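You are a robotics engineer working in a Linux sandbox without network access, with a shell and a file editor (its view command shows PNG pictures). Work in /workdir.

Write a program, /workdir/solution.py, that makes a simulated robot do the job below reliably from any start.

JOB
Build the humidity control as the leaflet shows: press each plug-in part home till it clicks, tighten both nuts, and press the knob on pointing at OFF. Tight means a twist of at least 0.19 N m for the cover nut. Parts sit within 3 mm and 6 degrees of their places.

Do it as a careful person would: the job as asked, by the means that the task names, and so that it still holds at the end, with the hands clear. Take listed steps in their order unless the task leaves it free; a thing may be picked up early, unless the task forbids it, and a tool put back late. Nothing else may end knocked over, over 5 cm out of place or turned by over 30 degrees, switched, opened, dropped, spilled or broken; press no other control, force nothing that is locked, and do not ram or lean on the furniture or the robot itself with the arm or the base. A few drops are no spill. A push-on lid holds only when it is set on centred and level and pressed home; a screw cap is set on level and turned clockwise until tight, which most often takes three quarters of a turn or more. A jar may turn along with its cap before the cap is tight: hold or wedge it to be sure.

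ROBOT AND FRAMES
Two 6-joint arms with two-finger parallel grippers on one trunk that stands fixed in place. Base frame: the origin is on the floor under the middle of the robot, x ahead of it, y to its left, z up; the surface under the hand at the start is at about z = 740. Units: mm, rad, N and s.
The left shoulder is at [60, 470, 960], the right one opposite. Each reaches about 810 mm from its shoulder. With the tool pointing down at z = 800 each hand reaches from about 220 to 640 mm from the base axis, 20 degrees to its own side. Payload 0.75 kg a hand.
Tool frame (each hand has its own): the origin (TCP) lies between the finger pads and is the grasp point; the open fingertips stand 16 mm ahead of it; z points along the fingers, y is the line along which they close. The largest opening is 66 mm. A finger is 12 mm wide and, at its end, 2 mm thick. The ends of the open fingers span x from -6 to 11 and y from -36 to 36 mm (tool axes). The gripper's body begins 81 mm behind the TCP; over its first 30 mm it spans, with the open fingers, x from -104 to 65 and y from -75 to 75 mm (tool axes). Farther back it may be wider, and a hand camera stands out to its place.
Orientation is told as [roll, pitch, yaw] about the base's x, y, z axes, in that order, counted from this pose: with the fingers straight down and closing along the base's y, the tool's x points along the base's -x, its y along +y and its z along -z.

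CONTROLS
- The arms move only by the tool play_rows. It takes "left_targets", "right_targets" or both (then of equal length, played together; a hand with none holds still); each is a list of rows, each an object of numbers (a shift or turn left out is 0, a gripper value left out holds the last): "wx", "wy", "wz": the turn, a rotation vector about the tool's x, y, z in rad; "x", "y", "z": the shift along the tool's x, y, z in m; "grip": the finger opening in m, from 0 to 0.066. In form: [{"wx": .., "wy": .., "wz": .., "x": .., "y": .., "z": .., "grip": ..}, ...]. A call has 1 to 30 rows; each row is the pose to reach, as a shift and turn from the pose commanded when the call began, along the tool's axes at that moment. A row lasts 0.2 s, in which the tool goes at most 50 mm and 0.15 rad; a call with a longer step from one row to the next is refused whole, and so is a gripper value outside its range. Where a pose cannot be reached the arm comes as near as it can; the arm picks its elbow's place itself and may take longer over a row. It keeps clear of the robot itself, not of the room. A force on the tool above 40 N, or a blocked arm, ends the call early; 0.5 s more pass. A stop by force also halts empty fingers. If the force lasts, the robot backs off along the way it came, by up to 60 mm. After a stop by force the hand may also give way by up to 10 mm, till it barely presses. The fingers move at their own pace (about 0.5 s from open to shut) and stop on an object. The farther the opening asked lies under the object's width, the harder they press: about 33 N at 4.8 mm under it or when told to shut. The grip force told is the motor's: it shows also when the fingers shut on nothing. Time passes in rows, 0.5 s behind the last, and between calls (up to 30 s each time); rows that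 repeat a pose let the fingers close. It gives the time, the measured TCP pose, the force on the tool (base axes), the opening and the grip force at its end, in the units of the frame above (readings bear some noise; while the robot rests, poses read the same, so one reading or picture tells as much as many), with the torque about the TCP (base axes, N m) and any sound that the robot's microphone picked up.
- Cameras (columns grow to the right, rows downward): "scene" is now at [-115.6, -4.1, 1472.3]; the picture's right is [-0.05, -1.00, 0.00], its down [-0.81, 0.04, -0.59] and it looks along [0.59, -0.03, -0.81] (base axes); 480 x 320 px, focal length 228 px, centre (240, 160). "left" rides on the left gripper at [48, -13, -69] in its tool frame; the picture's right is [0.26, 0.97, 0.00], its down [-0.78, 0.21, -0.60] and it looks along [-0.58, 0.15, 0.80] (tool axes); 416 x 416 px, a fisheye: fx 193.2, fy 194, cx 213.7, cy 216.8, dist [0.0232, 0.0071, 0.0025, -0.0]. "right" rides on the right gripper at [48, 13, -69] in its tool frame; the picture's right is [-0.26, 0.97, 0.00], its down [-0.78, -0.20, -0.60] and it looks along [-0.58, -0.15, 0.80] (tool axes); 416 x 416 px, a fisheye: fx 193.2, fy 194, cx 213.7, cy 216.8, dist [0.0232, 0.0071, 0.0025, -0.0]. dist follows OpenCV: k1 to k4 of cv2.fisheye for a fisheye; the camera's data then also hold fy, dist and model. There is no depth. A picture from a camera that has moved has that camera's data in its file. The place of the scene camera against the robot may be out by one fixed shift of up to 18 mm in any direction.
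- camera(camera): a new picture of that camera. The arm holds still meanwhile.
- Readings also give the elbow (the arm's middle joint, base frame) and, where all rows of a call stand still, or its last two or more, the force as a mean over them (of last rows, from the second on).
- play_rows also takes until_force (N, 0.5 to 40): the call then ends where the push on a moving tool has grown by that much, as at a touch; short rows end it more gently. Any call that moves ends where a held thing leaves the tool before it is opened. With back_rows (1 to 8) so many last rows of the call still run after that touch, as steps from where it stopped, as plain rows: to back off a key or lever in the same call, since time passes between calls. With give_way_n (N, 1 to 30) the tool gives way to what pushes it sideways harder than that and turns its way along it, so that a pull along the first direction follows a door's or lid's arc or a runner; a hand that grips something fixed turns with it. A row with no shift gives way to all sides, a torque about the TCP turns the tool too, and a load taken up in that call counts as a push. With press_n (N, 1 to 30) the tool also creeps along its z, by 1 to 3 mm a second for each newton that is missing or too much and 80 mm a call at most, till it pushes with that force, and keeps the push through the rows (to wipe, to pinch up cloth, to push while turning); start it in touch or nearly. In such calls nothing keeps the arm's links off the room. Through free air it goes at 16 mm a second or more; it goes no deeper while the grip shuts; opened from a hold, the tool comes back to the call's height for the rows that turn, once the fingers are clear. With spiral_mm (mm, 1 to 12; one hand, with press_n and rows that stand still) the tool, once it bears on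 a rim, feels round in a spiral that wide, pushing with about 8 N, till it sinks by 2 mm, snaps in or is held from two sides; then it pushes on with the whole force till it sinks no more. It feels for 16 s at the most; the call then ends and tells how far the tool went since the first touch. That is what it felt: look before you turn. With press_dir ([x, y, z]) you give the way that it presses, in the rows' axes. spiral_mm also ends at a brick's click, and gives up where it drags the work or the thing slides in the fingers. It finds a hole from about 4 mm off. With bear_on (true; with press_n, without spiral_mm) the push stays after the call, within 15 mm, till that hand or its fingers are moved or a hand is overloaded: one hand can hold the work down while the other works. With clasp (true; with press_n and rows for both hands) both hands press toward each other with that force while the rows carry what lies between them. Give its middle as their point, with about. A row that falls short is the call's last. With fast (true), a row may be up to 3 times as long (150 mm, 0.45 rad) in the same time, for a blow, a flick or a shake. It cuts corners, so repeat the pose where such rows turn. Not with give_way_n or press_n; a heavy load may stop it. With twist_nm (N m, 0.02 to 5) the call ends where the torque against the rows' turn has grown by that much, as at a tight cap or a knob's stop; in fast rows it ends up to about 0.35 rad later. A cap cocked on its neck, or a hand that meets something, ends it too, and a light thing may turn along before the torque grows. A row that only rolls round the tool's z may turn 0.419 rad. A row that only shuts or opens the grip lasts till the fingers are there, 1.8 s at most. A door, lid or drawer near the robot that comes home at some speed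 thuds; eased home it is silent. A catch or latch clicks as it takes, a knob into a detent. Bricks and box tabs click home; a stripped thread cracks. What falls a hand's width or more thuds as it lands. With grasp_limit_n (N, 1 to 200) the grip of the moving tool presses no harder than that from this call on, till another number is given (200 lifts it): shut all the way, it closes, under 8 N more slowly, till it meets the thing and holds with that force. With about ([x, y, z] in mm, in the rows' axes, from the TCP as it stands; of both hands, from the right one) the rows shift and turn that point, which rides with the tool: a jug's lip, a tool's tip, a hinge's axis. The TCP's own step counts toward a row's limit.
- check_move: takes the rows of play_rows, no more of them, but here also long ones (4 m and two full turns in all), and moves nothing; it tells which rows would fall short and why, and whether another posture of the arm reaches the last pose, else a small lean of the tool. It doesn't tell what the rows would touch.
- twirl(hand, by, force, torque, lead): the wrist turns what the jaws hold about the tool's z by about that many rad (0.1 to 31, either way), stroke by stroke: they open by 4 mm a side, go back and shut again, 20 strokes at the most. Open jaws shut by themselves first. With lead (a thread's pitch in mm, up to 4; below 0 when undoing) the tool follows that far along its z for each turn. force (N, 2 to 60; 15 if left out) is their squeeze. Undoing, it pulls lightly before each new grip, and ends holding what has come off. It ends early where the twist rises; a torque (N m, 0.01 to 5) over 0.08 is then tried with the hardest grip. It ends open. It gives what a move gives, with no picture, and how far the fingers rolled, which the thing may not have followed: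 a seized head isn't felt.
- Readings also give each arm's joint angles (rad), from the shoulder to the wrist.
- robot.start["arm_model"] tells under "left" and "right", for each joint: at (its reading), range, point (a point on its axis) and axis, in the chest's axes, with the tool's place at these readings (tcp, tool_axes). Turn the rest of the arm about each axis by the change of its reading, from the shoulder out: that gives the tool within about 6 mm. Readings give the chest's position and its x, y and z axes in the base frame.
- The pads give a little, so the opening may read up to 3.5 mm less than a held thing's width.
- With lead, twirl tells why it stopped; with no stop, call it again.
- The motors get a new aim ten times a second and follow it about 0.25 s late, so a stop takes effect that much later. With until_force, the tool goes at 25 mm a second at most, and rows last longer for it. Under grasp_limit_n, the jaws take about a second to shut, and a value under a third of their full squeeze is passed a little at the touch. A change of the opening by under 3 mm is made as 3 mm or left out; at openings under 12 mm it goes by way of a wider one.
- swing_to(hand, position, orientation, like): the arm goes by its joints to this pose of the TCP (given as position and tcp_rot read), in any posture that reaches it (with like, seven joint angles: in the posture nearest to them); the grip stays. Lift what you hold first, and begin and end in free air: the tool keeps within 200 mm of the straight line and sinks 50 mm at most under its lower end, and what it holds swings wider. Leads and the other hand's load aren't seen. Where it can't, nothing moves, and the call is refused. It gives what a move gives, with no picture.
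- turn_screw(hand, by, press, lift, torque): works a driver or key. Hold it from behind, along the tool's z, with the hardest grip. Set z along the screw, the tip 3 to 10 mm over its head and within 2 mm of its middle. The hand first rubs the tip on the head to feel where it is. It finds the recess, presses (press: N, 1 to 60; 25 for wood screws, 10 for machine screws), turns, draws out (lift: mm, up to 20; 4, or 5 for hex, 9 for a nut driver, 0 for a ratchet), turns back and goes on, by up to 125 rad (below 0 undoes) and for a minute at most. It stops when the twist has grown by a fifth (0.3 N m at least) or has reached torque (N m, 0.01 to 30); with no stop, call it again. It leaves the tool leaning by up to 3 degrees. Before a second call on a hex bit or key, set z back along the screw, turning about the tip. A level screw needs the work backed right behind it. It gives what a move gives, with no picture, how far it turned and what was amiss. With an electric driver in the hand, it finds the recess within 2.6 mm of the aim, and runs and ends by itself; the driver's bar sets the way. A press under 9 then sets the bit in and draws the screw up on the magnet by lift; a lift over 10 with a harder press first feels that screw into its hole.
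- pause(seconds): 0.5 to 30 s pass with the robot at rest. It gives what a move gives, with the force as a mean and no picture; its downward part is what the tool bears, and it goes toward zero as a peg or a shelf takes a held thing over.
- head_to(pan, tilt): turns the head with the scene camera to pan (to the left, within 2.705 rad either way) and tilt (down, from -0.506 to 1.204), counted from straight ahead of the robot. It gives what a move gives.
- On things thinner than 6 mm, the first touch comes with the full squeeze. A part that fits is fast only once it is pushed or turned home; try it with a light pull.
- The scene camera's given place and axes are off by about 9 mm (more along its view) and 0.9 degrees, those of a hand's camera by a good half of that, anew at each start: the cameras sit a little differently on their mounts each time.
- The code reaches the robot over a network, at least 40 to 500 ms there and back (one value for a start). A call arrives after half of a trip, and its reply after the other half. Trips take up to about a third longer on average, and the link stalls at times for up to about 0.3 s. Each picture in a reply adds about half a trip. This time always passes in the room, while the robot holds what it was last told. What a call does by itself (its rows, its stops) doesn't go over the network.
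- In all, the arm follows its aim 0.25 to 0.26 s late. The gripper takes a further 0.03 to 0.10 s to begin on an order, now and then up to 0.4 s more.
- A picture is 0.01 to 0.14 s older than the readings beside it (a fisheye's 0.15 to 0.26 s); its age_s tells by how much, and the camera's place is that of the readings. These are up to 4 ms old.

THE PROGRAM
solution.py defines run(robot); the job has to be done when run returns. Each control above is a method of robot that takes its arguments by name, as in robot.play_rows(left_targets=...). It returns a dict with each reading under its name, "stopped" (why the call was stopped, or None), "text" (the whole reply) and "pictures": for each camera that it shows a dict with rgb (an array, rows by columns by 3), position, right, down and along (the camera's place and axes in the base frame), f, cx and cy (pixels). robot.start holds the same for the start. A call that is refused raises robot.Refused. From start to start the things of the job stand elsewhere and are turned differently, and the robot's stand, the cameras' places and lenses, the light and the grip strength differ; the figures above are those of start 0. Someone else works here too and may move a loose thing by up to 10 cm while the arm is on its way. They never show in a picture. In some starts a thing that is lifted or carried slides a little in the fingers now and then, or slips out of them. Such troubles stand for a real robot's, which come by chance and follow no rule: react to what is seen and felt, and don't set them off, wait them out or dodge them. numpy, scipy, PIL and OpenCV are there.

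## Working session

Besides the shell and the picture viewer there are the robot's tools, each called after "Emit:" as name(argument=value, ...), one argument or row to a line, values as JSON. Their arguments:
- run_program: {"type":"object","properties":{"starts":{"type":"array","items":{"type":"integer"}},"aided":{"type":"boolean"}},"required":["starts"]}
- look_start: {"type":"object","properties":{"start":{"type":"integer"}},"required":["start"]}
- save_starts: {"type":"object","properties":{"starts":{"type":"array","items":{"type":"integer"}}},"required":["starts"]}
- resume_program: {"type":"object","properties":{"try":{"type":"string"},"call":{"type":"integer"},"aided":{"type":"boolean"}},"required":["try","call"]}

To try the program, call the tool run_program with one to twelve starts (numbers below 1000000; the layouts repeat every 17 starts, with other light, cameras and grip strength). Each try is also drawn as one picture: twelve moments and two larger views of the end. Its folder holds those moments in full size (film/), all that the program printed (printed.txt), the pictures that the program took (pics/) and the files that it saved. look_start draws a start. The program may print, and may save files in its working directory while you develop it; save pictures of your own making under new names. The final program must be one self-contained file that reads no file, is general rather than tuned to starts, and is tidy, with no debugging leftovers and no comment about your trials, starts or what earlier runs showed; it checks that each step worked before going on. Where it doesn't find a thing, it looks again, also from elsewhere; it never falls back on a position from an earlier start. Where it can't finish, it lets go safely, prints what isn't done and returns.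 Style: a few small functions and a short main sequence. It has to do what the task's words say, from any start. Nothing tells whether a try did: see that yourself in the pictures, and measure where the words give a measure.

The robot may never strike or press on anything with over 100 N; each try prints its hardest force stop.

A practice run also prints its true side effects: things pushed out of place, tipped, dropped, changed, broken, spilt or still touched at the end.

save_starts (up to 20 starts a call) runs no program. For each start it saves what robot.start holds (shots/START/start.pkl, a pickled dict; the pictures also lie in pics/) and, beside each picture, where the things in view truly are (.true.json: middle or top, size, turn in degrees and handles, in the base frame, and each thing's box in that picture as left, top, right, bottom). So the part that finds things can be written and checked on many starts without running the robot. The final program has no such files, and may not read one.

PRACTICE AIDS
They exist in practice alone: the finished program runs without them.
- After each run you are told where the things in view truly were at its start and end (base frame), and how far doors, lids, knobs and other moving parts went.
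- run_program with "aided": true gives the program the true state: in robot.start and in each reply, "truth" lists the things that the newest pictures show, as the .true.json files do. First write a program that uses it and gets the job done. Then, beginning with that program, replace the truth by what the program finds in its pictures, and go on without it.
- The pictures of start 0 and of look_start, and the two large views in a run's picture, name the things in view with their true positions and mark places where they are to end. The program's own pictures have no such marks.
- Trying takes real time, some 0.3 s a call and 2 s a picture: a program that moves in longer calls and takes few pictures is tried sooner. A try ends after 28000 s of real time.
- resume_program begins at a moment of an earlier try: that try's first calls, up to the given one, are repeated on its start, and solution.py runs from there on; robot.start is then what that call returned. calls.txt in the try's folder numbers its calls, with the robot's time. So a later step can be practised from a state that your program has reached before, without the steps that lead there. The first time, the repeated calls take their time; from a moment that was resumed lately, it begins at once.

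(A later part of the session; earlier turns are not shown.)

```bash
cd /workdir; cat src/g_plan.py src/h_search.py
```

```text
# ---------------------------------------------------------------- planning where a hand can go

MARGINS, CROWDING = (0, 1, 2, 3.5, 6, 10), np.array([np.inf, 6, 2.5, 1, 0.4, 0.1, 0])
TAKE_GAP, RELEASE_GAP, LIFT, SAFE_LEVEL, REGRASP_COST = 9, 5, 32, 105, 5


class Relief:
    """The heights of things seen from above, a cell a millimetre, grown by each of the margins."""
    CORNER, CELLS = np.array([-400, -640]), np.array([800, 1280])

    def __init__(self, things):
        self.heights = np.full(self.CELLS, -500, np.float32)
        solids = [apply(at, corners) for shape, at in things for corners, _ in shape.solids]
        for corners in sorted(solids, key=lambda points: points[:, 2].max()):
            outline = cv2.convexHull(np.int32((corners[:, :2] - self.CORNER)[:, ::-1] * 8))
            cv2.fillConvexPoly(self.heights, outline, corners[:, 2].max(), shift=3)
        self.trimmed, self.widened = (change(self.heights, np.ones((3, 3))) for change in (cv2.erode, cv2.dilate))
        brushes = [np.uint8(np.hypot(*np.mgrid[-10:11, -10:11]) <= margin) for margin in MARGINS]
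        self.layers = np.dstack([cv2.dilate(self.heights, b) + 0.4 * m for b, m in zip(brushes, MARGINS)])

    def cells(self, points):
        return tuple(np.moveaxis(np.clip(np.int32(points[..., :2] - self.CORNER + 0.5), 0, self.CELLS - 1), -1, 0))

    def crowding(self, points):
        """A cost for each cloud of points that grows as it nears something, and is infinite if it touches."""
        return CROWDING[(points[..., 2:] > self.layers[self.cells(points)]).all(-2).sum(-1)]

    def free_spots(self):
        """The roomiest place on the kit board in each of several bands across it."""
        room = cv2.distanceTransform(np.uint8(self.heights < 0.5) & np.uint8(self.heights > -0.5), cv2.DIST_L2, 5)
        x, y = np.mgrid[-135:91:5, -350:351:5].reshape(2, -1)
        room = room[self.cells(np.c_[x, y])]
        best = [np.argmax(room * (np.abs(y - band) <= 50) * (1 + (x < -40))) for band in range(-300, 301, 100)]
        return [(x[i], y[i]) for i in best + [np.argmax(room * (y < 0))]]


class Hand:
    """Points all over a gripper."""

    def __init__(self, camera):
        wedges, knuckles = finger_solids(0)
        self.palm = palm_solids(camera)
        groups = [(skin(wedges[k:k + 1], 2.5), side) for k, side in enumerate((-1, 1))]
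        groups += [(skin(knuckles[k::2], 6), side) for k, side in enumerate((-1, 1))] + [(skin(self.palm, 9), 0)]
        self.points = np.vstack([points for points, _ in groups])
        self.sides = np.concatenate([np.full(len(points), side) for points, side in groups])
        self.bulk = skin(self.palm, 100)
        self.hull = self.cloud(66)[ConvexHull(self.cloud(66)).vertices]

    def cloud(self, openings):
        return self.points + (np.asarray(openings)[..., None] * self.sides / 2)[..., None] * Y

    def lowest(self, tools):
        return (tools[..., 2, :3] @ self.hull.T).min(-1) + tools[..., 2, 3]


def tilt(tools):
    return np.degrees(np.arccos(np.clip(-tools[..., 2, 2], -1, 1)))


def leaning(bearings, tilts):
    """Tool axes for every bearing and tilt (degrees) with the fingers closing level, the camera below and above."""
    axes = about(Z, np.radians(bearings))[:, None, None] @ about(Y, np.pi - np.radians(tilts))[:, None]
    return (axes @ about(Z, [0, np.pi])).reshape(-1, 3, 3)


def near_body(arm, joints):
    """Whether the hand would meet the beam in front of the robot, or the foot of an arm."""
    x, y, z = apply(forward(arm.sign, joints), arm.hand.bulk).T
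    return np.any((x < 174) & (z < 838) | (x < 150) & (z < 960) & (np.abs(y) > 380), 0)


def posture_cost(arm, tools, floor=TABLE_TOP, rise=50):
    """A cost for each tool pose, and the way up from it, that grows near the ends of the joints' ranges."""
    cost = np.full(tools.shape[:-2], np.inf)
    likely = (tilt(tools) < 81) & (arm.hand.lowest(tools) > floor)
    tools = tools[likely]
    joints = arm.model.joints(tools)
    margin = np.minimum(slack(joints), 3 * slack(arm.model.joints(shifted(tools, rise * Z))))
    near = (margin > 0) & (tools[:, 0, 3] < 0)
    margin[near] *= ~near_body(arm, joints[near])
    weakness = 20 * np.maximum(joints[:, 1] - HIGHEST[1] + 0.13, 0)
    cost[likely] = np.where(margin > 0.012, 0.05 / np.maximum(margin, 0.012) + weakness + (tilt(tools) / 55) ** 4, np.inf)
    return cost


def resting_places(part, relief):
    """Poses in which the part could be put down for another grasp, and how unsteady each is."""
    yaws = about(Z, np.radians(np.arange(0, 360, 30 if part.small else 15)))
    spins = about(Z, np.radians(np.arange(0, 360, 60 if part.round else 180)))
    rests = part.rests[:1] if part.round and part.pose[2, 2] > 0.7 else part.rests
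    poses, costs = ([pose(STAND_PLACE)], [0]) if part.name == "circuit board" else ([], [])
    for rest, (x, y) in itertools.product(rests, relief.free_spots()):
        extent = np.abs(rest) @ part.size
        places = part.resting((yaws[:, None] @ rest @ spins[:1 if abs(rest[2, 2]) > 0.5 else None]).reshape(-1, 3, 3), x, y, 0)
        room = relief.crowding(apply(shifted(places, 4.2 * Z), part.skin))
        poses += list(places[room < 0.5])
        costs += list(room[room < 0.5] + 2 * max(extent[2] / extent[:2].min() - 1, 0) ** 2)
    return np.reshape(poses, (-1, 4, 4)), np.array(costs)


def starting_poses(part, held):
    """Poses at which to aim a grasp, with the play in the fingers and the cost of each. The fingers square up
    a part that lies askew, and can take it a little high."""
    skews = (0, -10, 10, -20, 20, -30, 30) if len(part.twins) == 2 and not held else (0,)
    skew, high = np.array(list(itertools.product(skews, (0, 2) if part.small and not held else (0,)))).T
    poses = [twisted(part.pose, np.r_[0, 0, h, 0, 0, np.radians(s)], part.centre) for s, h in zip(skew, high)]
    return np.array(poses), TAKE_GAP + 0.35 * np.abs(skew) - 1.5 * high, 1.5 * (skew / 10) ** 2 + 1.5 * high


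def mistrust(part, tools):
    """A cost for each tool pose that is like one that has failed."""
    cost = np.zeros(tools.shape[:-2])
    for miss in part.misses:
        near = np.linalg.norm(tools[..., :3, 3] - miss[:3, 3], axis=-1) < 12
        cost += 3.5 * near * (np.sum(tools[..., :3, :3] * miss[:3, :3], (-2, -1)) > 2.95)
    return cost


def level_crossing(arm, part, hold, start, end, relief):
    """Joint angles that carry a large part from one pose to another without tipping it; None if there are none."""
    twist, share = difference(end, start), np.linspace(0, 1, 21)[:, None]
    arch, inward = np.sqrt(4 * share * (1 - share)), unit((arm.shoulder - start[:3, 3]) * (1, 1, 0))
    straight = np.linspace(*arm.joints_for(np.array([start, end]) @ inverse(hold)), 21)
    routes = [straight - lift * arch * (0, 1, 0, 0, -0.5, 0) for lift in (0.04, 0.08, 0.12)]
    spins = twist[3:], twist[3:] - 2 * np.pi * unit(twist[3:])
    for spin, bow, rise, lag in itertools.product(spins, (0, 50, 100, 150), (0, 25, 50, 75), (1, 2)):
        places = start[:3, 3] + share ** lag * twist[:3] + arch * (bow * inward + rise * Z)
        routes.append(arm.joints_for(pose(places, turn(share * spin) @ start[:3, :3]) @ inverse(hold)))
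    best, least = None, 1000
    for joints in routes:
        loads, steps = arm.drift @ arm.model.tool(joints) @ hold, np.diff(joints, axis=0)
        lean, room = 180 - tilt(loads), np.minimum(slack(joints) + 0.08, 0.3) * ~near_body(arm, joints)
        if np.abs(steps).max() < 0.8 and lean.max() < lean[0] + 15 and room[1:].min() > 0:
            points = apply(loads[1:], part.skin[::3])
            cost = np.sum(0.2 / room[1:] + 10 * relief.crowding(points) + 0.3 * np.minimum(relief.crowding(points - 20 * Z), 6))
            cost += 5 * np.sum(steps ** 2) + np.linalg.norm(np.diff(loads[:, :3, 3], axis=0), axis=1).sum() / 100 + lean.mean() / 2
            best, least = (joints[1:], cost) if cost < least else (best, least)
    return best


def plan(arms, part, relief, goals):
    """The next move on the cheapest way to a goal: arm, grasp, opening, the pose to carry the part to, and
    whether that is a goal; None if there is no way. If an arm holds the part, the way begins with that hold."""
    holder = next((arm for arm in arms if arm.load is part), None)
    ways = np.concatenate([part.grasps, [inverse(holder.hold)]]) if holder else part.grasps
    widths, way_costs = np.r_[part.widths, holder.opening if holder else []], np.r_[part.costs, [0] * bool(holder)]
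    if not part.small and not holder:
        own = Relief([(part.shape, np.eye(4))])
        way_costs = way_costs + [own.crowding(apply(way, arms[0].hand.cloud(width + TAKE_GAP))) for way, width in zip(ways, widths)]
    starts, start_gaps, start_costs = starting_poses(part, holder)
    places, place_costs = resting_places(part, relief)
    states = np.concatenate([starts, goals, places])
    first_goal, first_place = len(starts), len(starts) + len(goals)
    gaps = np.r_[start_gaps, [RELEASE_GAP] * len(goals), [TAKE_GAP] * len(places)]
    costs = np.empty((len(states), len(arms), len(ways)), np.float32)
    for i, state in enumerate(states):
        tools, floor = state @ ways, TABLE_TOP if i < first_place else 0.5
        rise = 35 if i < first_goal else part.rise if i < first_place else 45
        costs[i] = [posture_cost(arm, tools, floor, rise) + way_costs + mistrust(part, tools) for arm in arms]
        if i < first_goal:
            costs[i] += start_costs[i] + (tools[:, 2, 1] / 0.5) ** 4
    checked = np.zeros(len(states), bool)
    if holder:
        costs[0], checked[0] = np.inf, True
        costs[0, arms.index(holder), -1] = 0
        costs[1:, 1 - arms.index(holder), -1] = np.inf
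    while route := cheapest_route(costs.reshape(len(states), -1), first_goal, first_place, place_costs + REGRASP_COST):
        fresh = next((state for state, _ in route if not checked[state]), None)
        if fresh is None:
            (start, action), (end, _) = route[:2]
            side, way = divmod(action, len(ways))
            over = shifted(states[[start, end]], np.array([0 if holder else LIFT, part.rise + 4 if end < first_place else 25])[:, None] * Z)
            if part.small or level_crossing(arms[side], part, inverse(ways[way]), *over, relief) is not None:
                grasp = inverse(part.pose) @ states[start] @ ways[way]
                return arms[side], grasp, widths[way] + gaps[start], states[end], end < first_place
            costs[end, side, way] = np.inf
            continue
        for arm, row in zip(arms, costs[fresh]):
            open_to = np.flatnonzero(np.isfinite(row))
            for some in np.array_split(open_to, 1 + len(open_to) // 40):
                row[some] += relief.crowding(apply(states[fresh] @ ways[some], arm.hand.cloud(widths[some] + gaps[fresh])))
        checked[fresh] = True


def cheapest_route(costs, first_goal, first_place, place_costs):
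    """(state, grasp) pairs from a start to a goal, where costs[state, grasp] is paid at both ends of each move."""
    to_go = np.full((5, len(costs)), np.inf)
    to_go[:, first_goal:first_place] = 0
    holding = [(costs + to_go[0, :, None]).min(0)]
    for stops in range(1, len(to_go)):
        to_go[stops, first_place:] = (costs[first_place:] + holding[-1]).min(1) + place_costs
        holding.append((costs + to_go[stops, :, None]).min(0))
    state = (costs[:first_goal] + holding[-1]).min(1).argmin()
    if not np.isfinite(costs[state] + holding[-1]).any():
        return None
    route = []
    for stops in reversed(range(len(to_go))):
        route.append((state, (costs[state] + holding[stops]).argmin()))
        state = (costs[:, route[-1][1]] + to_go[stops]).argmin()
        if state < first_place:
            return route + [(state, None)]


# ---------------------------------------------------------------- finding a part in pictures

STRONG_COLOURS = (RED, PURPLE, GREEN, ORANGE, BLUE, YELLOW, BRASS)


class Novelty:
    """Where a view shows a colour that the known things do not explain."""

    def __init__(self, view, things):
        self.view, self.maps = view, {}
        rows, columns = view.rgb.shape[:2]
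        pixels = np.mgrid[0.5:columns:2, 0.5:rows:2].T.reshape(-1, 2)
        depth, colour, _, owner = view.cast(things, pixels)
        depth = np.where(view.shows(pixels) & (owner < len(things)), np.minimum(depth, 2000), 0)
        places = view.camera[:3, 3] + view.rays(pixels) * depth[:, None]
        known = (depth > 0) & (owner >= 0) & (np.abs(places[:, 0]) < LEAFLET_FROM)
        self.depth = self._enlarged(depth)
        wood = self._enlarged(known & np.all(colour == WOOD, 1)) > 0
        self.gain = np.median(view.smooth[wood], 0) / WOOD
        codes, index = np.unique(np.int32(view.smooth / 3) @ (1, 100, 10000), return_inverse=True)
        self.palette, self.index = 3 * (codes[:, None] // (1, 100, 10000) % 100) + 1.5, index.reshape(rows, columns)
        self.expected = np.full((rows, columns), 9, np.float32)
        areas = [(tone, known & np.all(colour == tone, 1)) for tone in np.unique(colour[known], axis=0)]
        for tone, area in areas + [(tone, ~known) for tone in (WHITE, GREY, SLATE, TABLE_GREY)]:
            area = cv2.dilate(self._enlarged(area), np.ones((3, 3))) > 0
            self.expected[area] = np.minimum(self.expected[area], self.mismatch(tone, 1)[self.index[area]])
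        rival = np.min([self.mismatch(tone) for tone in STRONG_COLOURS + (WHITE, GREY)], 0) + 3.5
        self.expected = np.minimum(self.expected, rival[self.index])

    def mismatch(self, colour, sheen=3):
        """How far each tone of the view is from a colour in any light, shade or sheen, in steps that can just be told."""
        shade = 0.3 * 1.075 ** np.arange(33 if tuple(colour) in (BRASS, STEEL) else 22)[:, None]
        warm = np.array([1.1, 1, 0.86]) ** np.clip((0.85 - shade) * 3, 0, 1.5)
        tones = [colour * shade, colour * shade * warm] + [colour * shade[9:20] + 15 * k for k in range(1, sheen + 1)]
        tones, seen = (np.float32(np.log(a + 40)) for a in (np.minimum(np.vstack(tones) * self.gain, 255), self.palette))
        tones, seen = (a - 0.7 * a.mean(1, keepdims=True) for a in (tones, seen))
        squares = (np.sum(tones ** 2, 1)[:, None] - 2 * tones @ seen.T).min(0) + np.sum(seen ** 2, 1)
        return np.sqrt(np.maximum(squares, 0)) / 0.025

    def _enlarged(self, values):
        return np.float32(values).reshape(len(self.view.rgb) // 2, -1).repeat(2, 0).repeat(2, 1)

    def claim(self, part):
        """Leave out what a part that has been found covers."""
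        outline = cv2.convexHull(np.int32(self.view.project(apply(part.pose, part.shape.corners))))
        cv2.fillConvexPoly(self.depth, outline, 0)

    def evidence(self, colour, pixels, distances):
        """For (1) and against (-1) there being something of that colour at these pixels; 0 where it is hidden."""
        if colour not in self.maps:
            lead = self.expected - self.mismatch(colour)[self.index]
            self.maps[colour] = np.int8(np.clip(lead * 50, -100, 100))
        column, row = np.moveaxis(np.clip(np.int32(pixels + 0.5), 0, np.array(self.depth.shape[::-1]) - 1), -1, 0)
        seen = self.depth[row, column] > distances - 5
        return self.maps[colour][row, column] * seen / 100, seen

    def at(self, colour, points):
        return self.evidence(colour, self.view.project(points), np.linalg.norm(points - self.view.camera[:3, 3], axis=-1))

    def covered(self, part, poses):
        """The evidence summed over the part's outline (mm2) in each of some neighbouring poses."""
        middle = apply(poses, part.middle).mean(0)
        sight = middle - self.view.camera[:3, 3]
        pixel = self.view.project(middle)
        lens = np.c_[(self.view.project(middle + np.eye(3)) - pixel), unit(sight)]
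        origins, axes = np.float32((poses[:, :3, 3] - middle) @ lens), np.float32(poses[:, :3, :3].transpose(0, 2, 1) @ lens)
        total = 0
        for colour, points, areas in part.facets:
            placed = points @ axes + origins[:, None]
            if not part.small:
                placed[..., :2] = self.view.project(apply(poses, points)) - pixel
            evidence, _ = self.evidence(colour, placed[..., :2] + pixel, placed[..., 2] + np.linalg.norm(sight))
            total = total + np.sum(evidence * np.maximum(-axes[:, :, 2] @ areas.T, 0), 1)
        return total


def likely_places(part, novelties, ground, count):
    """Where the most of the part's colour shows from all sides."""
    x, y = np.mgrid[-236:216:4, -500:501:4]
    points = np.stack([x, y, 0 * x], -1).astype(float)
    points[..., 2] = ground.heights[ground.cells(points)] + 0.6 * part.size.min()
    found = np.array([[n.at(tuple(colour), points) for colour in part.shape.colours[:2]] for n in novelties])
    evidence, seen = np.maximum(found[:, 0], np.minimum(found[:, -1], 0)).sum(0)
    heat = cv2.GaussianBlur(evidence / (seen + 0.7), (0, 0), np.median(part.size) / 20)
    for _ in range(count):
        best = points.reshape(-1, 3)[heat.argmax()]
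        if heat.max() > 0.05:
            yield best
        heat[np.linalg.norm(points[..., :2] - best[:2], axis=-1) < part.size.max() * 0.7] = -1


def lying(part, axes, places, ground):
    """Poses with these axes and middles, lowered to the ground, and how far (mm) each would still topple."""
    points, heights = (part.skin[::1 + len(part.skin) // 200], ground.trimmed) if part.small else (part.underside, ground.widened)
    arms = np.float32(points - part.middle) @ np.float32(axes.transpose(0, 2, 1))
    gaps = arms[..., 2] - heights[ground.cells(arms + places[:, None])]
    middles = np.c_[places[:, :2], -gaps.min(1)]
    gaps -= gaps.min(1, keepdims=True)
    sides = np.float32(about(Z, np.arange(8) * np.pi / 4)[:, 0])
    loose = np.max([np.where(arms @ side > -1, gaps, 99).min(1) for side in sides], 0)
    return pose(middles - axes @ part.middle, axes), loose


def likely_poses(part, novelties, ground, place, flat):
    """The best few distinct poses near a place by their outline, bred from many that lie flat, or that lean."""
    random, size = np.random.default_rng(0), np.median(part.size)
    axes = np.tile((about(Z, np.radians(np.arange(0, 360, 10)))[:, None] @ part.rests).reshape(-1, 3, 3), (10, 1, 1))
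    if not flat and part.small:
        axes = Rotation.random(2000, random_state=0).as_matrix()
    elif not flat:
        axes = turn(random.normal(0, 0.3, (3 * len(axes), 3)) * (1, 1, 0)) @ np.tile(axes, (3, 1, 1))
    places = place + random.normal(0, size / 6, (len(axes), 3))
    for scale in (1, 0.8, 0.6, 0.4, 0):
        poses, loose = lying(part, axes, places, ground)
        scores = outline_scores(part, novelties, poses) - 0.03 * loose
        best = distinct(part, poses[np.argsort(-scores)], 12 if scale else 4)
        brood = np.repeat(best, 50, 0)
        changes = random.normal(0, scale, (len(brood), 6)) * (np.arange(len(brood)) % 50 > 0)[:, None]
        axes = turn(0.2 * changes[:, 3:] * (Z if flat else 1)) @ brood[:, :3, :3]
        places = apply(brood, part.middle) + changes[:, :3] * size / 12
    return list(best)


def outline_scores(part, novelties, poses):
    area = np.sum([np.linalg.norm(areas, axis=1).sum() for _, _, areas in part.facets]) / 4
    return np.mean([novelty.covered(part, poses) for novelty in novelties], 0) / area


def distinct(part, poses, count):
    """The first few of the poses that are turned well apart."""
    chosen = []
    while len(poses) and len(chosen) < count:
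        chosen.append(poses[0])
        traces = np.einsum("nij,kij->nk", poses[:, :3, :3], (poses[0] @ part.twins)[:, :3, :3]).max(1)
        poses = poses[(poses[:, :3, 2] @ poses[0, :3, 2] if part.round else (traces - 1) / 2) < np.cos(0.45)]
    return np.array(chosen)


def pointing(at, views):
    """The knob's pose turned so that its y runs along the white pointer."""
    facing = [view for view in views if at[:3, 2] @ unit(view.camera[:3, 3] - at[:3, 3] - KNOB_HEIGHT * at[:3, 2]) > 0.25]
    if not facing:
        return at
    across, along = np.mgrid[-3:3.1:0.25, 5:13.1:0.5]
    strip = np.stack([across, along, 0 * along + KNOB_HEIGHT + 0.6], -1)
    poses = at @ pose(axes=about(Z, np.radians(np.arange(0, 360, 2))))
    line = apply(poses, strip[10:15].reshape(-1, 3))
    at = poses[np.argmax(sum(np.sqrt(view.colours(view.project(line)).sum(2)).mean(1) for view in facing))]
    lights = np.array([view.colours(view.project(apply(at, strip))).sum(2) for view in facing])
    lights = np.maximum(lights - (lights.max(1, keepdims=True) + lights.min(1, keepdims=True)) / 2, 1e-3)
    slopes = [np.polyfit(along[0], np.average(across, 0, light), 1, w=light.max(0))[0] for light in lights]
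    return at @ pose(axes=turn(-Z * np.arctan(np.average(slopes, weights=lights.sum((1, 2))))))


def sharpened(part, at, views, others, ground):
    """An edge fit from a rough pose; what lies about flat on level ground is taken to lie flat."""
    middle = apply(at, part.middle)
    prior = spread(2, 6) if part.small else spread(6, 3)
    fit = Fit(views, [(part.shape, at)], others, prior, 6 if part.small else 14, middle, 1.5 if part.small else 4)
    if part.name == "knob":
        fit.pose = pointing(fit.pose, views)
    lean = np.cross(fit.pose[:3, :3] @ part.face(fit.pose[2, :3]), Z)
    [flat], [loose] = lying(part, turn([lean]) @ fit.pose[:3, :3], apply(fit.pose, part.middle)[None], ground)
    if loose < 0.5 and np.linalg.norm(lean) < 0.25:
        flat_prior = spread((1.5, 1.5, 0.3), (0.3, 0.3, 5))
        flat_fit = Fit(views, [(part.shape, flat)], others, flat_prior, 4, middle, 1.5 if part.small else 4)
        if flat_fit.score > fit.score - 0.05:
            fit, prior = flat_fit, flat_prior
    fit.information = fit.information + prior
    return fit


def detect(part, novelties, others, last=None):
    """Fits of the part to what is new in the views, and near its last pose if given, the likeliest first."""
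    ground, fits, least = Relief(others), [], -0.15
    guesses = [(place, flat) for place in likely_places(part, novelties, ground, 3) for flat in (True, False)]
    for place, flat in guesses + ([] if last is None else [(apply(last, part.middle), None)]):
        if not part.small and any(fit.merit > 1 for fit in fits):
            break
        near = sorted((n for n in novelties if n.at(part.colour, place + 6 * Z)[1]),
                      key=lambda n: np.linalg.norm(n.view.camera[:3, 3] - place))[:5]
        for at in [] if not near else [last] if flat is None else likely_poses(part, near, ground, place, flat):
            if outline_scores(part, near, at[None])[0] > least:
                fit = sharpened(part, at, [n.view for n in near], others, ground)
                outline = outline_scores(part, near, fit.pose[None])[0]
                fit.merit = fit.score + 0.5 * min(outline, 0.8) + 0.05 * bool(flat)
                fits, least = fits + [fit], max(least, outline - 0.3)
    return sorted(fits, key=lambda fit: -fit.merit)
```

```bash
cd /workdir; cat src/i_bench.py
```

```text
# ---------------------------------------------------------------- what is known of the work, and looking at it

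def find_kit(picture):
    """The kit board's rough pose in the robot's frame, from the head's picture."""
    view, step, level = View(picture), 5, 752
    x, y = np.mgrid[200:900:step, -750:750:step]
    rgb = view.colours(view.project(np.stack([x, y, np.full(x.shape, level)], -1)))
    warmth = (rgb[..., 0] - rgb[..., 2]) / (rgb.max(-1) + 10)
    wood = np.clip((warmth - 0.18) * 10, -1, 1) * (rgb.max(-1) > 70)
    u, v = np.mgrid[-230:231:step, -440:441:step]
    found = []
    for yaw in np.radians(np.arange(-12, 13, 2)):
        outside = np.maximum(np.abs(u * np.cos(yaw) + v * np.sin(yaw)) - BOARD_SIZE[0] / 2,
                             np.abs(v * np.cos(yaw) - u * np.sin(yaw)) - BOARD_SIZE[1] / 2)
        rim = np.float32(-np.clip(outside / step, -1, 1) * np.clip(6 - np.abs(outside) / step, 0, 1))
        scores = cv2.filter2D(wood, -1, rim, borderType=cv2.BORDER_CONSTANT)
        found.append((scores.max(), x.flat[scores.argmax()], y.flat[scores.argmax()], yaw))
    _, x, y, yaw = max(found)
    return pose((x, y, level), turn(Z * yaw))


def in_frame(axes, information):
    both = np.kron(np.eye(2), axes)
    return both @ information @ both.T


class Bench:
    """The arms, the parts and what has been seen of them."""

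    def __init__(self, robot):
        kit = find_kit(robot.start["pictures"]["scene"])
        self.robot, self.arms = robot, [Arm(robot, name, kit) for name in ("left", "right")]
        self.pcb, self.plug_ins, self.cover, self.nuts, self.knob = all_parts()
        self.case = Part("case", case_shape(), WHITE, (None, None, None), [(0, 0, 0)], 1, np.eye(4))
        self.case.pose, self.case.fitted, self.pcb.pose = pose(CASE_PLACE), True, pose(STAND_PLACE)
        self.pcb.information = spread(2, 1)
        self.parts = [self.case, self.pcb, *self.plug_ins, self.cover, *self.nuts, self.knob]
        for arm in self.arms:
            self.place_view(arm, robot.start["pictures"][arm.name], fingers=True)
            arm.resume()

    def things(self, *without):
        """(shape, pose) pairs of the kit board, the table and the parts that lie about or are fitted."""
        without += tuple(arm.load for arm in self.arms)
        return [(KIT, np.eye(4)), (TABLE, np.eye(4))] + [
            (part.shape, part.pose) for part in self.parts if part.pose is not None and part not in without]

    def holder(self, part):
        return next((arm for arm in self.arms if arm.load is part), None)

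    def relief(self, *without):
        return Relief(self.things(*without) + [(WALLS, np.eye(4))])

    def look(self, arm, fingers=False):
        return self.place_view(arm, self.robot.camera(camera=arm.name)["pictures"][arm.name], fingers)

    def place_view(self, arm, picture, fingers):
        """Work out from where a hand's picture was taken, and so where that hand truly is."""
        view = View(picture)
        arm.refine(view.camera @ inverse(arm.seat), 0.01)
        wedges, knuckles = finger_solids(arm.opening)
        if fingers:
            view.camera, view.riders = arm.model.mount, [(Shape(knuckles, 50), inverse(arm.model.mount))]
            fit = locate(view, [(Shape(wedges), np.eye(4))], [], spread(4, 0.4), 24, 6)
            if fit.score > 0.45:
                arm.model.learn(np.full(6, np.nan), view.camera, fit.information)
        view.camera, prior = arm.model.expect(arm.joints)
        view.riders = [(Shape(wedges + knuckles, 50), inverse(arm.model.mount))]
        if arm.load:
            view.riders.append((arm.load.shape, inverse(arm.model.mount) @ arm.hold))
            prior = np.linalg.inv(np.linalg.inv(prior) + np.linalg.inv(spread(0.8, 0.2)) * (not arm.load.small))
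        marks = [part for part in (self.case, self.pcb, self.cover)
                 if part.pose is not None and part is not arm.load and (part.fitted or part is self.pcb)]
        kit, *others = self.things(*marks)
        mm, rad = np.sqrt(np.diag(np.linalg.inv(prior))).reshape(2, 3).max(1)
        reach = float(np.clip(500 * (mm / max(view.camera[2, 3], 80) + rad), 5, 32))
        fit = locate(view, [kit] + [(part.shape, part.pose) for part in marks], others, prior, reach, 1 + int(reach) // 3)
        view.placed = fit.score > 0.45 and fit.count > 150
        if view.placed and not (arm.load and not arm.load.small):
            arm.model.learn(arm.joints, view.camera, fit.information)
        arm.drift = view.camera @ inverse(arm.model.tool(arm.joints) @ arm.model.mount)
        return view

    def refit(self, part, views, prior, reach=6):
        """Sharpen a part's pose from views; returns how well its edges were seen there."""
        fit = Fit(views, [(part.shape, part.pose)], self.things(part), prior, reach, part.centre, 1.5 if part.small else 2.5)
        if fit.score > 0.45:
            part.pose, part.information = pointing(fit.pose, views) if part is self.knob else fit.pose, fit.information + prior
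        return fit.score

    def confirm(self, part, view):
        """Sharpen a part's pose from a close view, which may also show that it lies the other way round."""
        prior = np.linalg.inv(np.linalg.inv(part.information) + np.linalg.inv(spread((2, 2, 0.2), (0.3, 0.3, 3))))
        other = Fit([view], [(part.shape, part.flipped)], self.things(part), prior, 12, part.centre, 1.5) if part.small else None
        score = self.refit(part, [view], prior, 12)
        view.score = (round(score, 2), other and round(other.score, 2))
        if other and not part.fitted and other.score > max(score + 0.06, 0.55):
            part.pose = other.pose
        elif score < 0.45:
            part.fitted = False
            raise Setback(f"the {part.name} is not where it was")

    def fit_hold(self, arm, view, hold, mm, degrees):
        prior = in_frame(arm.tool[:3, :3], spread((mm, 0.5, mm), (1, degrees, 1)))
        return Fit([view], [(arm.load.shape, arm.tool @ hold)], self.things(), prior, 4 * degrees, apply(arm.tool, PINCH), 2)

    def check_hold(self, arm):
        """Look how the hand holds its load, which may have slid or swung in the fingers."""
        part, before = arm.load, arm.hold
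        if arm.opening < (arm.width - 2.5 if part.small else 3):
            arm.load, part.pose = None, arm.tool @ arm.hold
            raise Setback(f"the {part.name} slipped out")
        view = self.look(arm)
        view.riders.pop()
        firm, fit = self.fit_hold(arm, view, arm.first_hold, 0.6, 1.5), self.fit_hold(arm, view, arm.first_hold, 3, 6)
        if max(firm.score, fit.score) < (0.4 if part.small else 0.55):
            holds = [twisted(before @ pose(-slide * Z), np.radians([0, 0, 0, 0, swing, 0]), PINCH)
                     for swing in range(-70, 71, 10) for slide in np.arange(0, part.size[2] - 12, 12)]
            swung = max((self.fit_hold(arm, view, hold, 3, 6) for hold in holds), key=lambda option: option.score)
            fit = swung if swung.score > 0.55 else fit
        view.hold_score = [round(f.score, 2) for f in (firm, fit)]
        self.seen = view
        fit = fit if fit.score > firm.score + 0.1 else firm
        if fit.score > 0.4:
            arm.hold = inverse(arm.tool) @ (pointing(fit.pose, [view]) if part is self.knob else fit.pose)
            arm.first_hold, arm.width = arm.first_hold if fit is firm else arm.hold, arm.opening
        part.pose = arm.tool @ arm.hold
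        mm, degrees = distance(arm.hold, before)
        if mm > 6 or degrees > 8 or (fit.score < 0.4 and not part.small):
            raise Setback(f"the {part.name} slid in the fingers")

    # -------- going places

    def outline(self, arm, tools):
        """The outermost points of the hand and its load."""
        return apply(tools, np.vstack([arm.hand.hull] + ([apply(arm.hold, arm.load.shape.corners)] if arm.load else [])))

    def ascent(self, arm, tool, level):
        """Joint angles from a pose straight up till all of the hand is over that level, or as far as it reaches."""
        rise = max(level - self.outline(arm, tool)[:, 2].min(), 0)
        joints = arm.joints_for(shifted(tool, np.linspace(0, rise, 2 + int(rise / 25))[:, None] * Z))
        return list(joints[np.cumprod(np.r_[True, slack(joints[1:]) > -0.1]) > 0].clip(LOWEST - 0.1, HIGHEST))

    def crossing(self, arm, start, end):
        """Joint angles between two postures, with the arm raised and drawn in as far as it takes to clear the work."""
        joints = np.array([start] + arm.between(start, end, 30))
        for _ in range(60):
            outline = self.outline(arm, arm.model.tool(joints))
            joints[:, 1] -= 0.02 * (outline[..., 2].min(1) < SAFE_LEVEL - 10)
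            joints[:, 2] += 0.02 * ((outline[..., 0] - 0.2 * outline[..., 2]).max(1) > LEAFLET_FROM - 25)
        return list(joints)

    def travel(self, arm, tool, grip=None):
        """Go up, across and down to a pose; the fingers take the new opening on the way."""
        for other in self.arms:
            if other is not arm:
                self.park(other)
        if arm.load and not arm.load.small:
            route = level_crossing(arm, arm.load, arm.hold, arm.tool @ arm.hold, tool @ arm.hold, self.relief())
            if route is None:
                raise Setback(f"no way was found to carry the {arm.load.name}")
            for stretch in np.array_split(route, 5):
                arm.sweep(stretch, 18)
                self.check_hold(arm)
        else:
            up, down = self.ascent(arm, arm.tool, SAFE_LEVEL), self.ascent(arm, tool, SAFE_LEVEL)[::-1]
            if distance(arm.model.tool(up[-1]), arm.tool)[0] > 3:
                arm.sweep(up[1:], 25)
            arm.sweep(self.crossing(arm, up[-1], down[0]) + down[1:-1], 36, grip)
        arm.drift = np.eye(4)
        arm.step(tool, 15)

    def is_parked(self, arm):
        return np.abs(arm.joints - PARKED).max() < 0.1

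    def park(self, arm):
        if not self.is_parked(arm):
            up = self.ascent(arm, arm.tool, SAFE_LEVEL + 30)
            arm.sweep(up[1:] + self.crossing(arm, up[-1], PARKED))

    def viewpoint(self, arm, target, along, apart):
        """A cost and a tool pose from which the camera sees the target from about this direction and distance."""
        axes = leaning(np.arange(0, 360, 15), (0, 10, 20, 30, 40, 50))
        tools = pose(target - axes @ (arm.seat[:3, 3] + Z * apart), axes)
        costs = posture_cost(arm, tools, SAFE_LEVEL - 15) + 20 * (1 - axes[:, :, 2] @ unit(np.array(along)))
        costs += 0.2 * np.abs(arm.model.joints(tools) - arm.joints).max(1)
        costs[apply(tools, arm.hand.hull)[..., 0].max(1) > LEAFLET_FROM - 15] = np.inf
        return costs.min(), tools[costs.argmin()]

    def survey(self):
        """Views of the whole kit board, from which the arms also learn how they differ from their readings."""
        views = []
        for arm in self.arms:
            side = -arm.sign
            for k, (x, y, forward_lean, inward_lean) in enumerate(SURVEY):
                _, tool = self.viewpoint(arm, np.array([x, side * y, 0]), (forward_lean, -side * inward_lean, -1), 240)
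                self.travel(arm, tool, (66, 40, 66, 20)[k % 4])
                views.append(self.look(arm, fingers=k < 4))
        return [view for view in views if view.placed]

    # -------- finding parts

    def recognise(self, parts, views, last=None):
        """Give each of the parts the pose in which the views show it, if they do."""
        novelties = [Novelty(view, self.things(*parts)) for view in views]
        for part in parts:
            fits, part.pose = detect(part, novelties, self.things(part), last) if views else [], None
            if fits and fits[0].score > 0.5 and fits[0].merit > 0.65:
                part.pose, part.information = fits[0].pose, fits[0].information
            for novelty in novelties:
                novelty.maps.clear()
                if part.pose is not None:
                    novelty.claim(part)

    def find_all(self):
        """Survey the kit board and find every part that is not fitted."""
        views = self.survey()
        loose = [part for part in (self.knob, *self.plug_ins, *self.nuts) if not part.fitted]
        for part in loose:
            part.pose = None
        if self.pcb.pose is not None and not self.pcb.fitted:
            self.refit(self.pcb, views, spread((2, 2, 0.1), (0.05, 0.05, 1)))
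        for part in (self.pcb, self.cover):
            if part.pose is None:
                self.recognise([part], views)
        self.recognise(loose, views)

    def views_of(self, place, count):
        """Pictures of a place from different sides."""
        views = []
        for side in (0.45 * X, -0.25 * X + 0.45 * Y, -0.25 * X - 0.45 * Y)[:count]:
            options = [(*self.viewpoint(arm, place, side - Z, 215), arm) for arm in self.arms]
            _, tool, arm = min(options, key=lambda option: option[0] + 3 * self.is_parked(option[2]))
            self.travel(arm, tool, 66)
            views.append(self.look(arm))
        return [view for view in views if view.placed]

    def find(self, part, last):
        """Look for a part round its last pose, and then everywhere."""
        if last is not None:
            self.recognise([part], self.views_of(apply(last, part.middle).clip((-220, -450, 0), (150, 450, 60)), 3), last)
        if part.pose is None:
            self.find_all()
        if part.pose is None:
            raise Setback(f"the {part.name} is nowhere to be seen")


PARKED = np.array([0, -0.57, 2.26, 0, 1.45, 0])
SURVEY = [(-100, 60, 0.3, 0.3), (-110, 200, -0.3, 0), (-110, 350, 0, 0.4), (-100, 330, 0.6, -0.2), (80, 360, 0.3, 0.3),
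          (80, 150, 0.3, 0.2), (-60, 160, 0.2, -0.4)]
```

```bash
cd /workdir; cat src/j_moves.py src/k_job.py
```

```text
# ---------------------------------------------------------------- taking a part and putting it down

def lifted(tool, height):
    """The tool's pose moved up in the plane between its fingers."""
    return shifted(tool, height * unit(Z - tool[:3, 1] * tool[2, 1]))


def take(bench, arm, part, grasp, opening):
    """Pick a part up, unless a close look shows that it lies otherwise than the grasp was meant for."""
    planned = part.pose
    bench.travel(arm, lifted(planned @ grasp, 32), opening)
    bench.confirm(part, bench.look(arm))
    if distance(part.pose, planned)[1] > 25:
        return
    tool = part.pose @ grasp
    for height in (18, 9, 3):
        arm.step(lifted(tool, height))
    arm.settle(tool, 1.2, 5, 1.3)
    hold = part.squeezed(inverse(arm.tool) @ part.pose)
    arm.grip(0)
    if not opening - 26 < arm.opening < opening - 3 or arm.opening < 3:
        raise Setback(f"the fingers missed the {part.name}")
    arm.load, arm.width, arm.hold, arm.first_hold = part, arm.opening, hold, hold
    arm.heard = ""
    for height in (12, LIFT - 12):
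        arm.step(shifted(arm.tool, height * Z))
    bench.check_hold(arm)


def holding(arm, goal, height):
    """The tool's pose that has the load so high over a goal."""
    return shifted(goal, height * Z) @ inverse(arm.hold)


def height_over(arm, goal):
    return (arm.tool @ arm.hold)[2, 3] - goal[2, 3]


def bring(bench, arm, goal, heights):
    """Carry the load over the goal and down to the last of the heights, looking on the way."""
    bench.travel(arm, holding(arm, goal, heights[0]))
    for height in heights[1:]:
        bench.check_hold(arm)
        arm.settle(holding(arm, goal, height), 1.2, 3, 2.5)
    arm.settle(holding(arm, goal, heights[-1]), 0.9, 3, 3)


def withdraw(arm, gap):
    arm.grip(arm.opening + gap + 1)
    arm.load, tool = None, arm.tool
    for height in (8, 20, 36):
        arm.step(lifted(tool, height), 6)


def put_down(bench, arm, place):
    part = arm.load
    bring(bench, arm, place, (25, 10, 4))
    arm.step(holding(arm, place, -2))
    part.pose = shifted(place, (apply(arm.tool @ arm.hold, part.middle) - apply(place, part.middle)) * (1, 1, 0))
    part.information = spread((3, 3, 0.2), (0.3, 0.3, 5))
    withdraw(arm, TAKE_GAP)
    bench.confirm(part, bench.look(arm))


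def let_go(bench, arm):
    """Put the load down on a free spot, tilted as it is."""
    part, relief = arm.load, bench.relief()
    axes = about(Z, np.radians(np.arange(0, 360, 15))) @ (arm.tool @ arm.hold)[:3, :3]
    places = np.concatenate([part.resting(axes, x, y, 0) for x, y in relief.free_spots()])
    places = shifted(places, np.maximum(4 - arm.hand.lowest(places @ inverse(arm.hold)), 0)[:, None] * Z)
    tools = places @ inverse(arm.hold)
    crowding = relief.crowding(apply(tools, arm.hand.cloud(arm.opening + TAKE_GAP)))
    crowding += relief.crowding(apply(shifted(places, 4.2 * Z), part.skin))
    put_down(bench, arm, places[np.argmin(posture_cost(arm, tools) + np.minimum(crowding, 100))])


def best_touch(bench, part, shifts):
    """A cost, an arm and the poses of its shut fingers on top of the part, for following these shifts."""
    relief, axes = bench.relief(part), leaning(np.arange(0, 360, 10), np.arange(0, 61, 5))
    top = np.r_[part.centre[:2], apply(part.pose, part.shape.corners)[:, 2].max()]
    tips = np.array([(x, 0, FINGERTIP) for x in (-1.3, 8.7)])[np.int32(axes[:, 2, 0] < 0)]
    tools = pose(top - (axes @ tips[..., None])[..., 0], axes)
    options = [(np.inf, None, None)]
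    for arm, way in itertools.product(bench.arms, shifts):
        paths = shifted(tools[:, None], way)
        costs = posture_cost(arm, paths, rise=30).max(1) + way[-1] @ unit(part.centre - arm.shoulder) / 15
        options += [(costs[i] + relief.crowding(apply(paths[i], arm.hand.cloud(0))).max(), arm, paths[i])
                    for i in np.argsort(costs)[:40] if np.isfinite(costs[i])]
    return min(options, key=lambda option: option[0])


def touch(bench, part, shifts):
    """Set the shut fingers on top of a part; returns the arm and its poses along the best of the shifts."""
    _, arm, path = best_touch(bench, part, shifts)
    if arm is None:
        raise Setback(f"the {part.name} is out of reach")
    bench.travel(arm, shifted(path[0], 25 * Z), 0)
    bench.look(arm)
    arm.step(shifted(path[0], 8 * Z))
    arm.settle(shifted(path[0], Z), 1.2, 4, 1.5)
    arm.hold = pose(PINCH)
    return arm, path


def drag(bench, part):
    """Draw a part that cannot be grasped toward an arm."""
    relief = bench.relief(part)
    ways = about(Z, np.radians(np.arange(0, 360, 15)))[:, None, 0] * np.linspace(0, 60, 7)[:, None]
    arm, path = touch(bench, part, [way for way in ways if -190 < part.centre[0] + way[-1, 0] < 150
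                                    and relief.crowding(apply(shifted(part.pose, way + 3 * Z), part.skin)).max() < 2])
    joints = arm.joints_for(path)
    arm.bear_down([arm.aim] * 4 + list(arm.aim + np.repeat(joints - joints[0], 3, 0)), 4)
    arm.resume()
    arm.step(shifted(arm.tool, 20 * Z))
    last, part.pose = shifted(part.pose, path[-1, :3, 3] - path[0, :3, 3]), None
    bench.find(part, last)


# ---------------------------------------------------------------- fitting a part

NUDGES = [np.zeros(3), np.zeros(3), *1.3 * about(Z, np.arange(5) * 0.8 * np.pi)[:, 0]]


def lower(bench, arm, goal):
    """Thread the circuit board or the cover over the studs and down onto its seat."""
    part, top = arm.load, arm.load.rise
    bring(bench, arm, goal, (top + 4, top - 2))
    for height in np.linspace(top - 9, 1, 9):
        if height > 25:
            bench.check_hold(arm)
        arm.settle(holding(arm, goal, height), 1.1, 3, 3)
        if height_over(arm, goal) > height + 5:
            arm.seek(3)
    arm.push(3)
    if height_over(arm, goal) > 3:
        arm.seek(3)
    arm.push(0)
    if height_over(arm, goal) > 3 or is_astray(arm, goal):
        raise Setback(f"the {part.name} did not go down")
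    part.pose, part.fitted, part.information = goal, True, spread(1, 0.5)
    withdraw(arm, RELEASE_GAP + 3)


def is_astray(arm, goal):
    miss = difference(arm.tool @ arm.hold, goal)
    return np.hypot(*miss[:2]) > 3.5 or np.linalg.norm(miss[3:]) > 0.12


def landings(bench, arm, goal, depth):
    """Set the load lightly on a socket or a pin of that depth; each time it is asked again, a little to another side."""
    bring(bench, arm, goal, depth + np.array([26, 12]))
    for nudge in NUDGES:
        arm.settle(holding(arm, shifted(goal, nudge), depth + 5.5), 1, 3, 2)
        bench.check_hold(arm)
        arm.settle(holding(arm, shifted(goal, nudge), depth + 2.5), 0.6, 4, 2.5)
        arm.push(3, holding(arm, shifted(goal, nudge), depth))
        arm.push(3)
        if not is_astray(arm, goal):
            yield
        arm.push(0)
        arm.step(shifted(arm.tool, (depth + 4 - height_over(arm, goal)) * Z))
    raise Setback(f"the {arm.load.name} did not go in")


def press(arm):
    """Push harder and harder till there is a click or the tool slides away; returns the highest force."""
    start, extra, highest = arm.tool, -3, 0
    with contextlib.suppress(Setback):
        for force in (12, 20, 28, 35):
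            if "snap" not in arm.heard and np.hypot(*difference(arm.tool, start)[:2]) < 3.5:
                arm.push(force + extra)
                extra, highest = np.clip(extra + force - arm.force[2], -9, 6), max(highest, arm.force[2])
    arm.push(0)
    return highest


def press_home(bench, arm, goal):
    """Press the load in till it clicks. An arm at full stretch is too weak for that, and leaves it to the fingertips."""
    part = arm.load
    depth = SHAFT_DEPTH if part.round else FOOT - 0.4
    for _ in landings(bench, arm, goal, depth):
        too_weak = press(arm) < 29 and arm.joints[1] > HIGHEST[1] - 0.1
        if "snap" in arm.heard or too_weak and height_over(arm, goal) < depth - 1.2 and not is_astray(arm, goal):
            break
    part.pose, part.fitted = goal, "snap" in arm.heard
    withdraw(arm, RELEASE_GAP)
    if not part.fitted:
        arm, path = touch(bench, part, np.zeros((1, 1, 3)))
        arm.heard = ""
        press(arm)
        part.fitted = "snap" in arm.heard
        arm.step(shifted(path[0], 25 * Z))
    if not part.fitted:
        raise Setback(f"the {part.name} did not click")


def set_on(bench, arm, goal):
    """Slide a nut down its stud to where the thread begins."""
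    nut, start = arm.load, shifted(goal, THREAD * Z)
    for _ in landings(bench, arm, start, STUD_TOP - start[2, 3]):
        arm.push(4)
        if height_over(arm, start) < 3 and not is_astray(arm, start):
            break
    arm.push(0)
    nut.pose, nut.fitted, nut.information = goal, True, spread((0.3, 0.3, 3), 0.3)
    withdraw(arm, RELEASE_GAP + 3)


def best_stroke(bench, nut):
    """The arm, and its tool poses round the nut, that make the easiest long clockwise stroke."""
    ways, relief, options = grasps([(Y, None, Z * 8.5, 0)], np.arange(-45, 46, 5))[0], bench.relief(nut), []
    tools = nut.pose @ pose(axes=about(-Z, np.radians(np.arange(0, 660, 6)))) @ ways[:, None]
    for arm, arc in itertools.product(bench.arms, tools):
        jumps = np.abs(np.diff(arm.model.joints(arc), axis=0)).max(1) > 0.3
        costs = posture_cost(arm, arc, rise=25) + np.r_[np.where(jumps, np.inf, 0), 0]
        costs[costs < 5] += relief.crowding(apply(arc[costs < 5], arm.hand.cloud(STROKE_OPENING)))
        options += [((costs[first:first + count].mean() + 1 + 0.2 * bench.is_parked(arm)) / count, arm, arc[first:first + count])
                    for first in range(60) for count in (10, 16, 22, 28, 37, 46)]
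    return min(options, key=lambda option: option[0])[1:]


def stroke(arm, path, **options):
    """Grip the nut, turn it along a path of joint angles and let go; returns whether it met the full twist."""
    arm.grip(0)
    if not 19 < arm.opening < 27:
        raise Setback("the fingers missed the nut")
    start = arm.aim.copy()
    start[1] = arm.joints[1] + arm.leads(arm.joints)[1, 1] + 0.004  # the shoulder bears down, so the nut is not lifted
    with contextlib.suppress(Setback):
        arm.play(np.minimum(start + path[1:] - path[0], HIGHEST - 0.002), twist_nm=TIGHT, **options)
    stopped, twist = arm.reply["stopped"], arm.reply[arm.name + "_wrist_torque"][2]
    arm.grip(STROKE_OPENING)
    if stopped:
        arm.resume()
    return "torque" in (stopped or "") or twist > TIGHT


def tighten(bench, nut):
    """Turn a nut clockwise, stroke by stroke, till a fresh grip meets the full twist at once."""
    arm, arc = best_stroke(bench, nut)
    bench.travel(arm, lifted(arc[0], 25), STROKE_OPENING)
    bench.confirm(nut, bench.look(arm))
    arm.step(lifted(arc[0], 8))
    arm.step(arc[0])
    path, lead, firm = arm.joints_for(arc), arm.leads(arm.joints).mean(0), False
    for _ in range(10 * 60 // len(arc)):
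        arm.settle(arc[0], 1.8, 3, 1.3)
        was_firm = firm
        firm = stroke(arm, np.linspace(path[0], path[4], 8)) if was_firm else stroke(arm, path[::3], fast=True)
        if firm and was_firm:
            return withdraw(arm, 2)
        reached = np.linalg.norm(path - arm.joints, axis=1).argmin()
        arm.play(path[:max(reached, 1):3][::-1] + lead, fast=True)
        lead = lead + 0.7 * (path[0] - arm.joints)
    raise Setback(f"the {nut.name} did not get tight")


# ---------------------------------------------------------------- the job

def recover(bench):
    """Get the hands clear after a setback, with the load if there still is one and it has not clicked in."""
    for arm in bench.arms:
        if arm.load:
            arm.load.pose, arm.load.fitted = arm.tool @ arm.hold, "snap" in arm.heard
            if arm.load.fitted or arm.opening < (arm.width - 2.5 if arm.load.small else 3):
                arm.load = None
        if not bench.is_parked(arm):
            with contextlib.suppress(Setback):
                arm.resume()
                if arm.load is None:
                    arm.grip(arm.opening + 6)
                for _ in range(2):
                    if bench.outline(arm, arm.tool)[:, 2].min() < SAFE_LEVEL:
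                        arm.step(shifted(arm.tool, 15 * Z))
            with contextlib.suppress(Setback):
                if arm.load:
                    bench.check_hold(arm)


def persist(bench, part, move):
    """Repeat a move till it returns True; a part that got away is looked for anew. Returns whether that worked."""
    setbacks, last = 0, None
    for _ in range(40):
        try:
            if part.pose is None:
                bench.find(part, last)
            if move(bench, part):
                return True
        except Setback as setback:
            print(f"{part.name}: {setback}")
            recover(bench)
            setbacks, last = setbacks + 1, last if part.pose is None else part.pose
            if not part.fitted and bench.holder(part) is None:
                part.pose = None
            if setbacks > 9:
                break
    return False


def move_toward(bench, part, goals, arrive):
    """Make the next move that brings a part to one of the goals."""
    step = plan(bench.arms, part, bench.relief(part), goals)
    if step is None:
        return let_go(bench, bench.holder(part)) if bench.holder(part) else drag(bench, part)
    arm, grasp, opening, place, final = step
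    tool = (place if arm.load else part.pose) @ grasp
    try:
        if arm.load:
            (arrive if final else put_down)(bench, arm, place)
        else:
            take(bench, arm, part, grasp, opening)
    except Setback:
        part.misses.append(tool)
        raise


def make_reachable(bench, part):
    """Move a small part aside if it could not be taken once the parts before it are fitted."""
    earlier = bench.parts[1:bench.parts.index(part)]
    later_on = Relief(bench.things(part, *earlier) + [(other.shape, other.seat) for other in earlier] + [(WALLS, np.eye(4))])
    if bench.holder(part) is None and plan(bench.arms, part, later_on, part.seat @ part.twins):
        return True
    move_toward(bench, part, resting_places(part, bench.relief(part))[0], put_down)


def fit_plug_in(bench, part):
    if not part.fitted:
        move_toward(bench, part, part.seat @ part.twins, press_home)
    return part.fitted


def fit_large(bench, part):
    if bench.holder(part) or not part.is_seated():
        return move_toward(bench, part, part.seat @ part.twins, lower)
    return verify(bench, part)


def fit_nut(bench, nut):
    if bench.holder(nut) or not nut.is_seated(THREAD + 3):
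        return move_toward(bench, nut, nut.seat @ nut.twins, set_on)
    nut.pose, nut.fitted = nut.seat, True
    tighten(bench, nut)
    return True


def fit_knob(bench, knob):
    return fit_plug_in(bench, knob) and verify(bench, knob)


def verify(bench, part):
    """Look from two sides whether a part sits at its seat."""
    part.fitted = False
    views = bench.views_of(part.centre, 2)
    if bench.refit(part, views, spread(2, 2 + 3 * part.small)) < 0.45 or not part.is_seated():
        raise Setback(f"the {part.name} does not sit at its place")
    part.pose, part.fitted = part.seat, True
    return True


def finish(bench):
    """Put down what is still held, and draw both arms back."""
    for arm in bench.arms:
        for _ in range(3):
            try:
                if arm.load:
                    let_go(bench, arm)
                bench.park(arm)
                break
            except Setback:
                recover(bench)


def run(robot):
    bench = Bench(robot)
    steps = [(bench.pcb, fit_large), *[(part, fit_plug_in) for part in bench.plug_ins], (bench.cover, fit_large),
             *[(nut, fit_nut) for nut in bench.nuts], (bench.knob, fit_knob)]
    for part, _ in steps:
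        if part.small:
            persist(bench, part, make_reachable)
    while steps and persist(bench, *steps[0]):
        print(f"{steps.pop(0)[0].name}: done")
    finish(bench)
    print("Not done: " + ", ".join(part.name for part, _ in steps) if steps else "The humidity control is built.")
```

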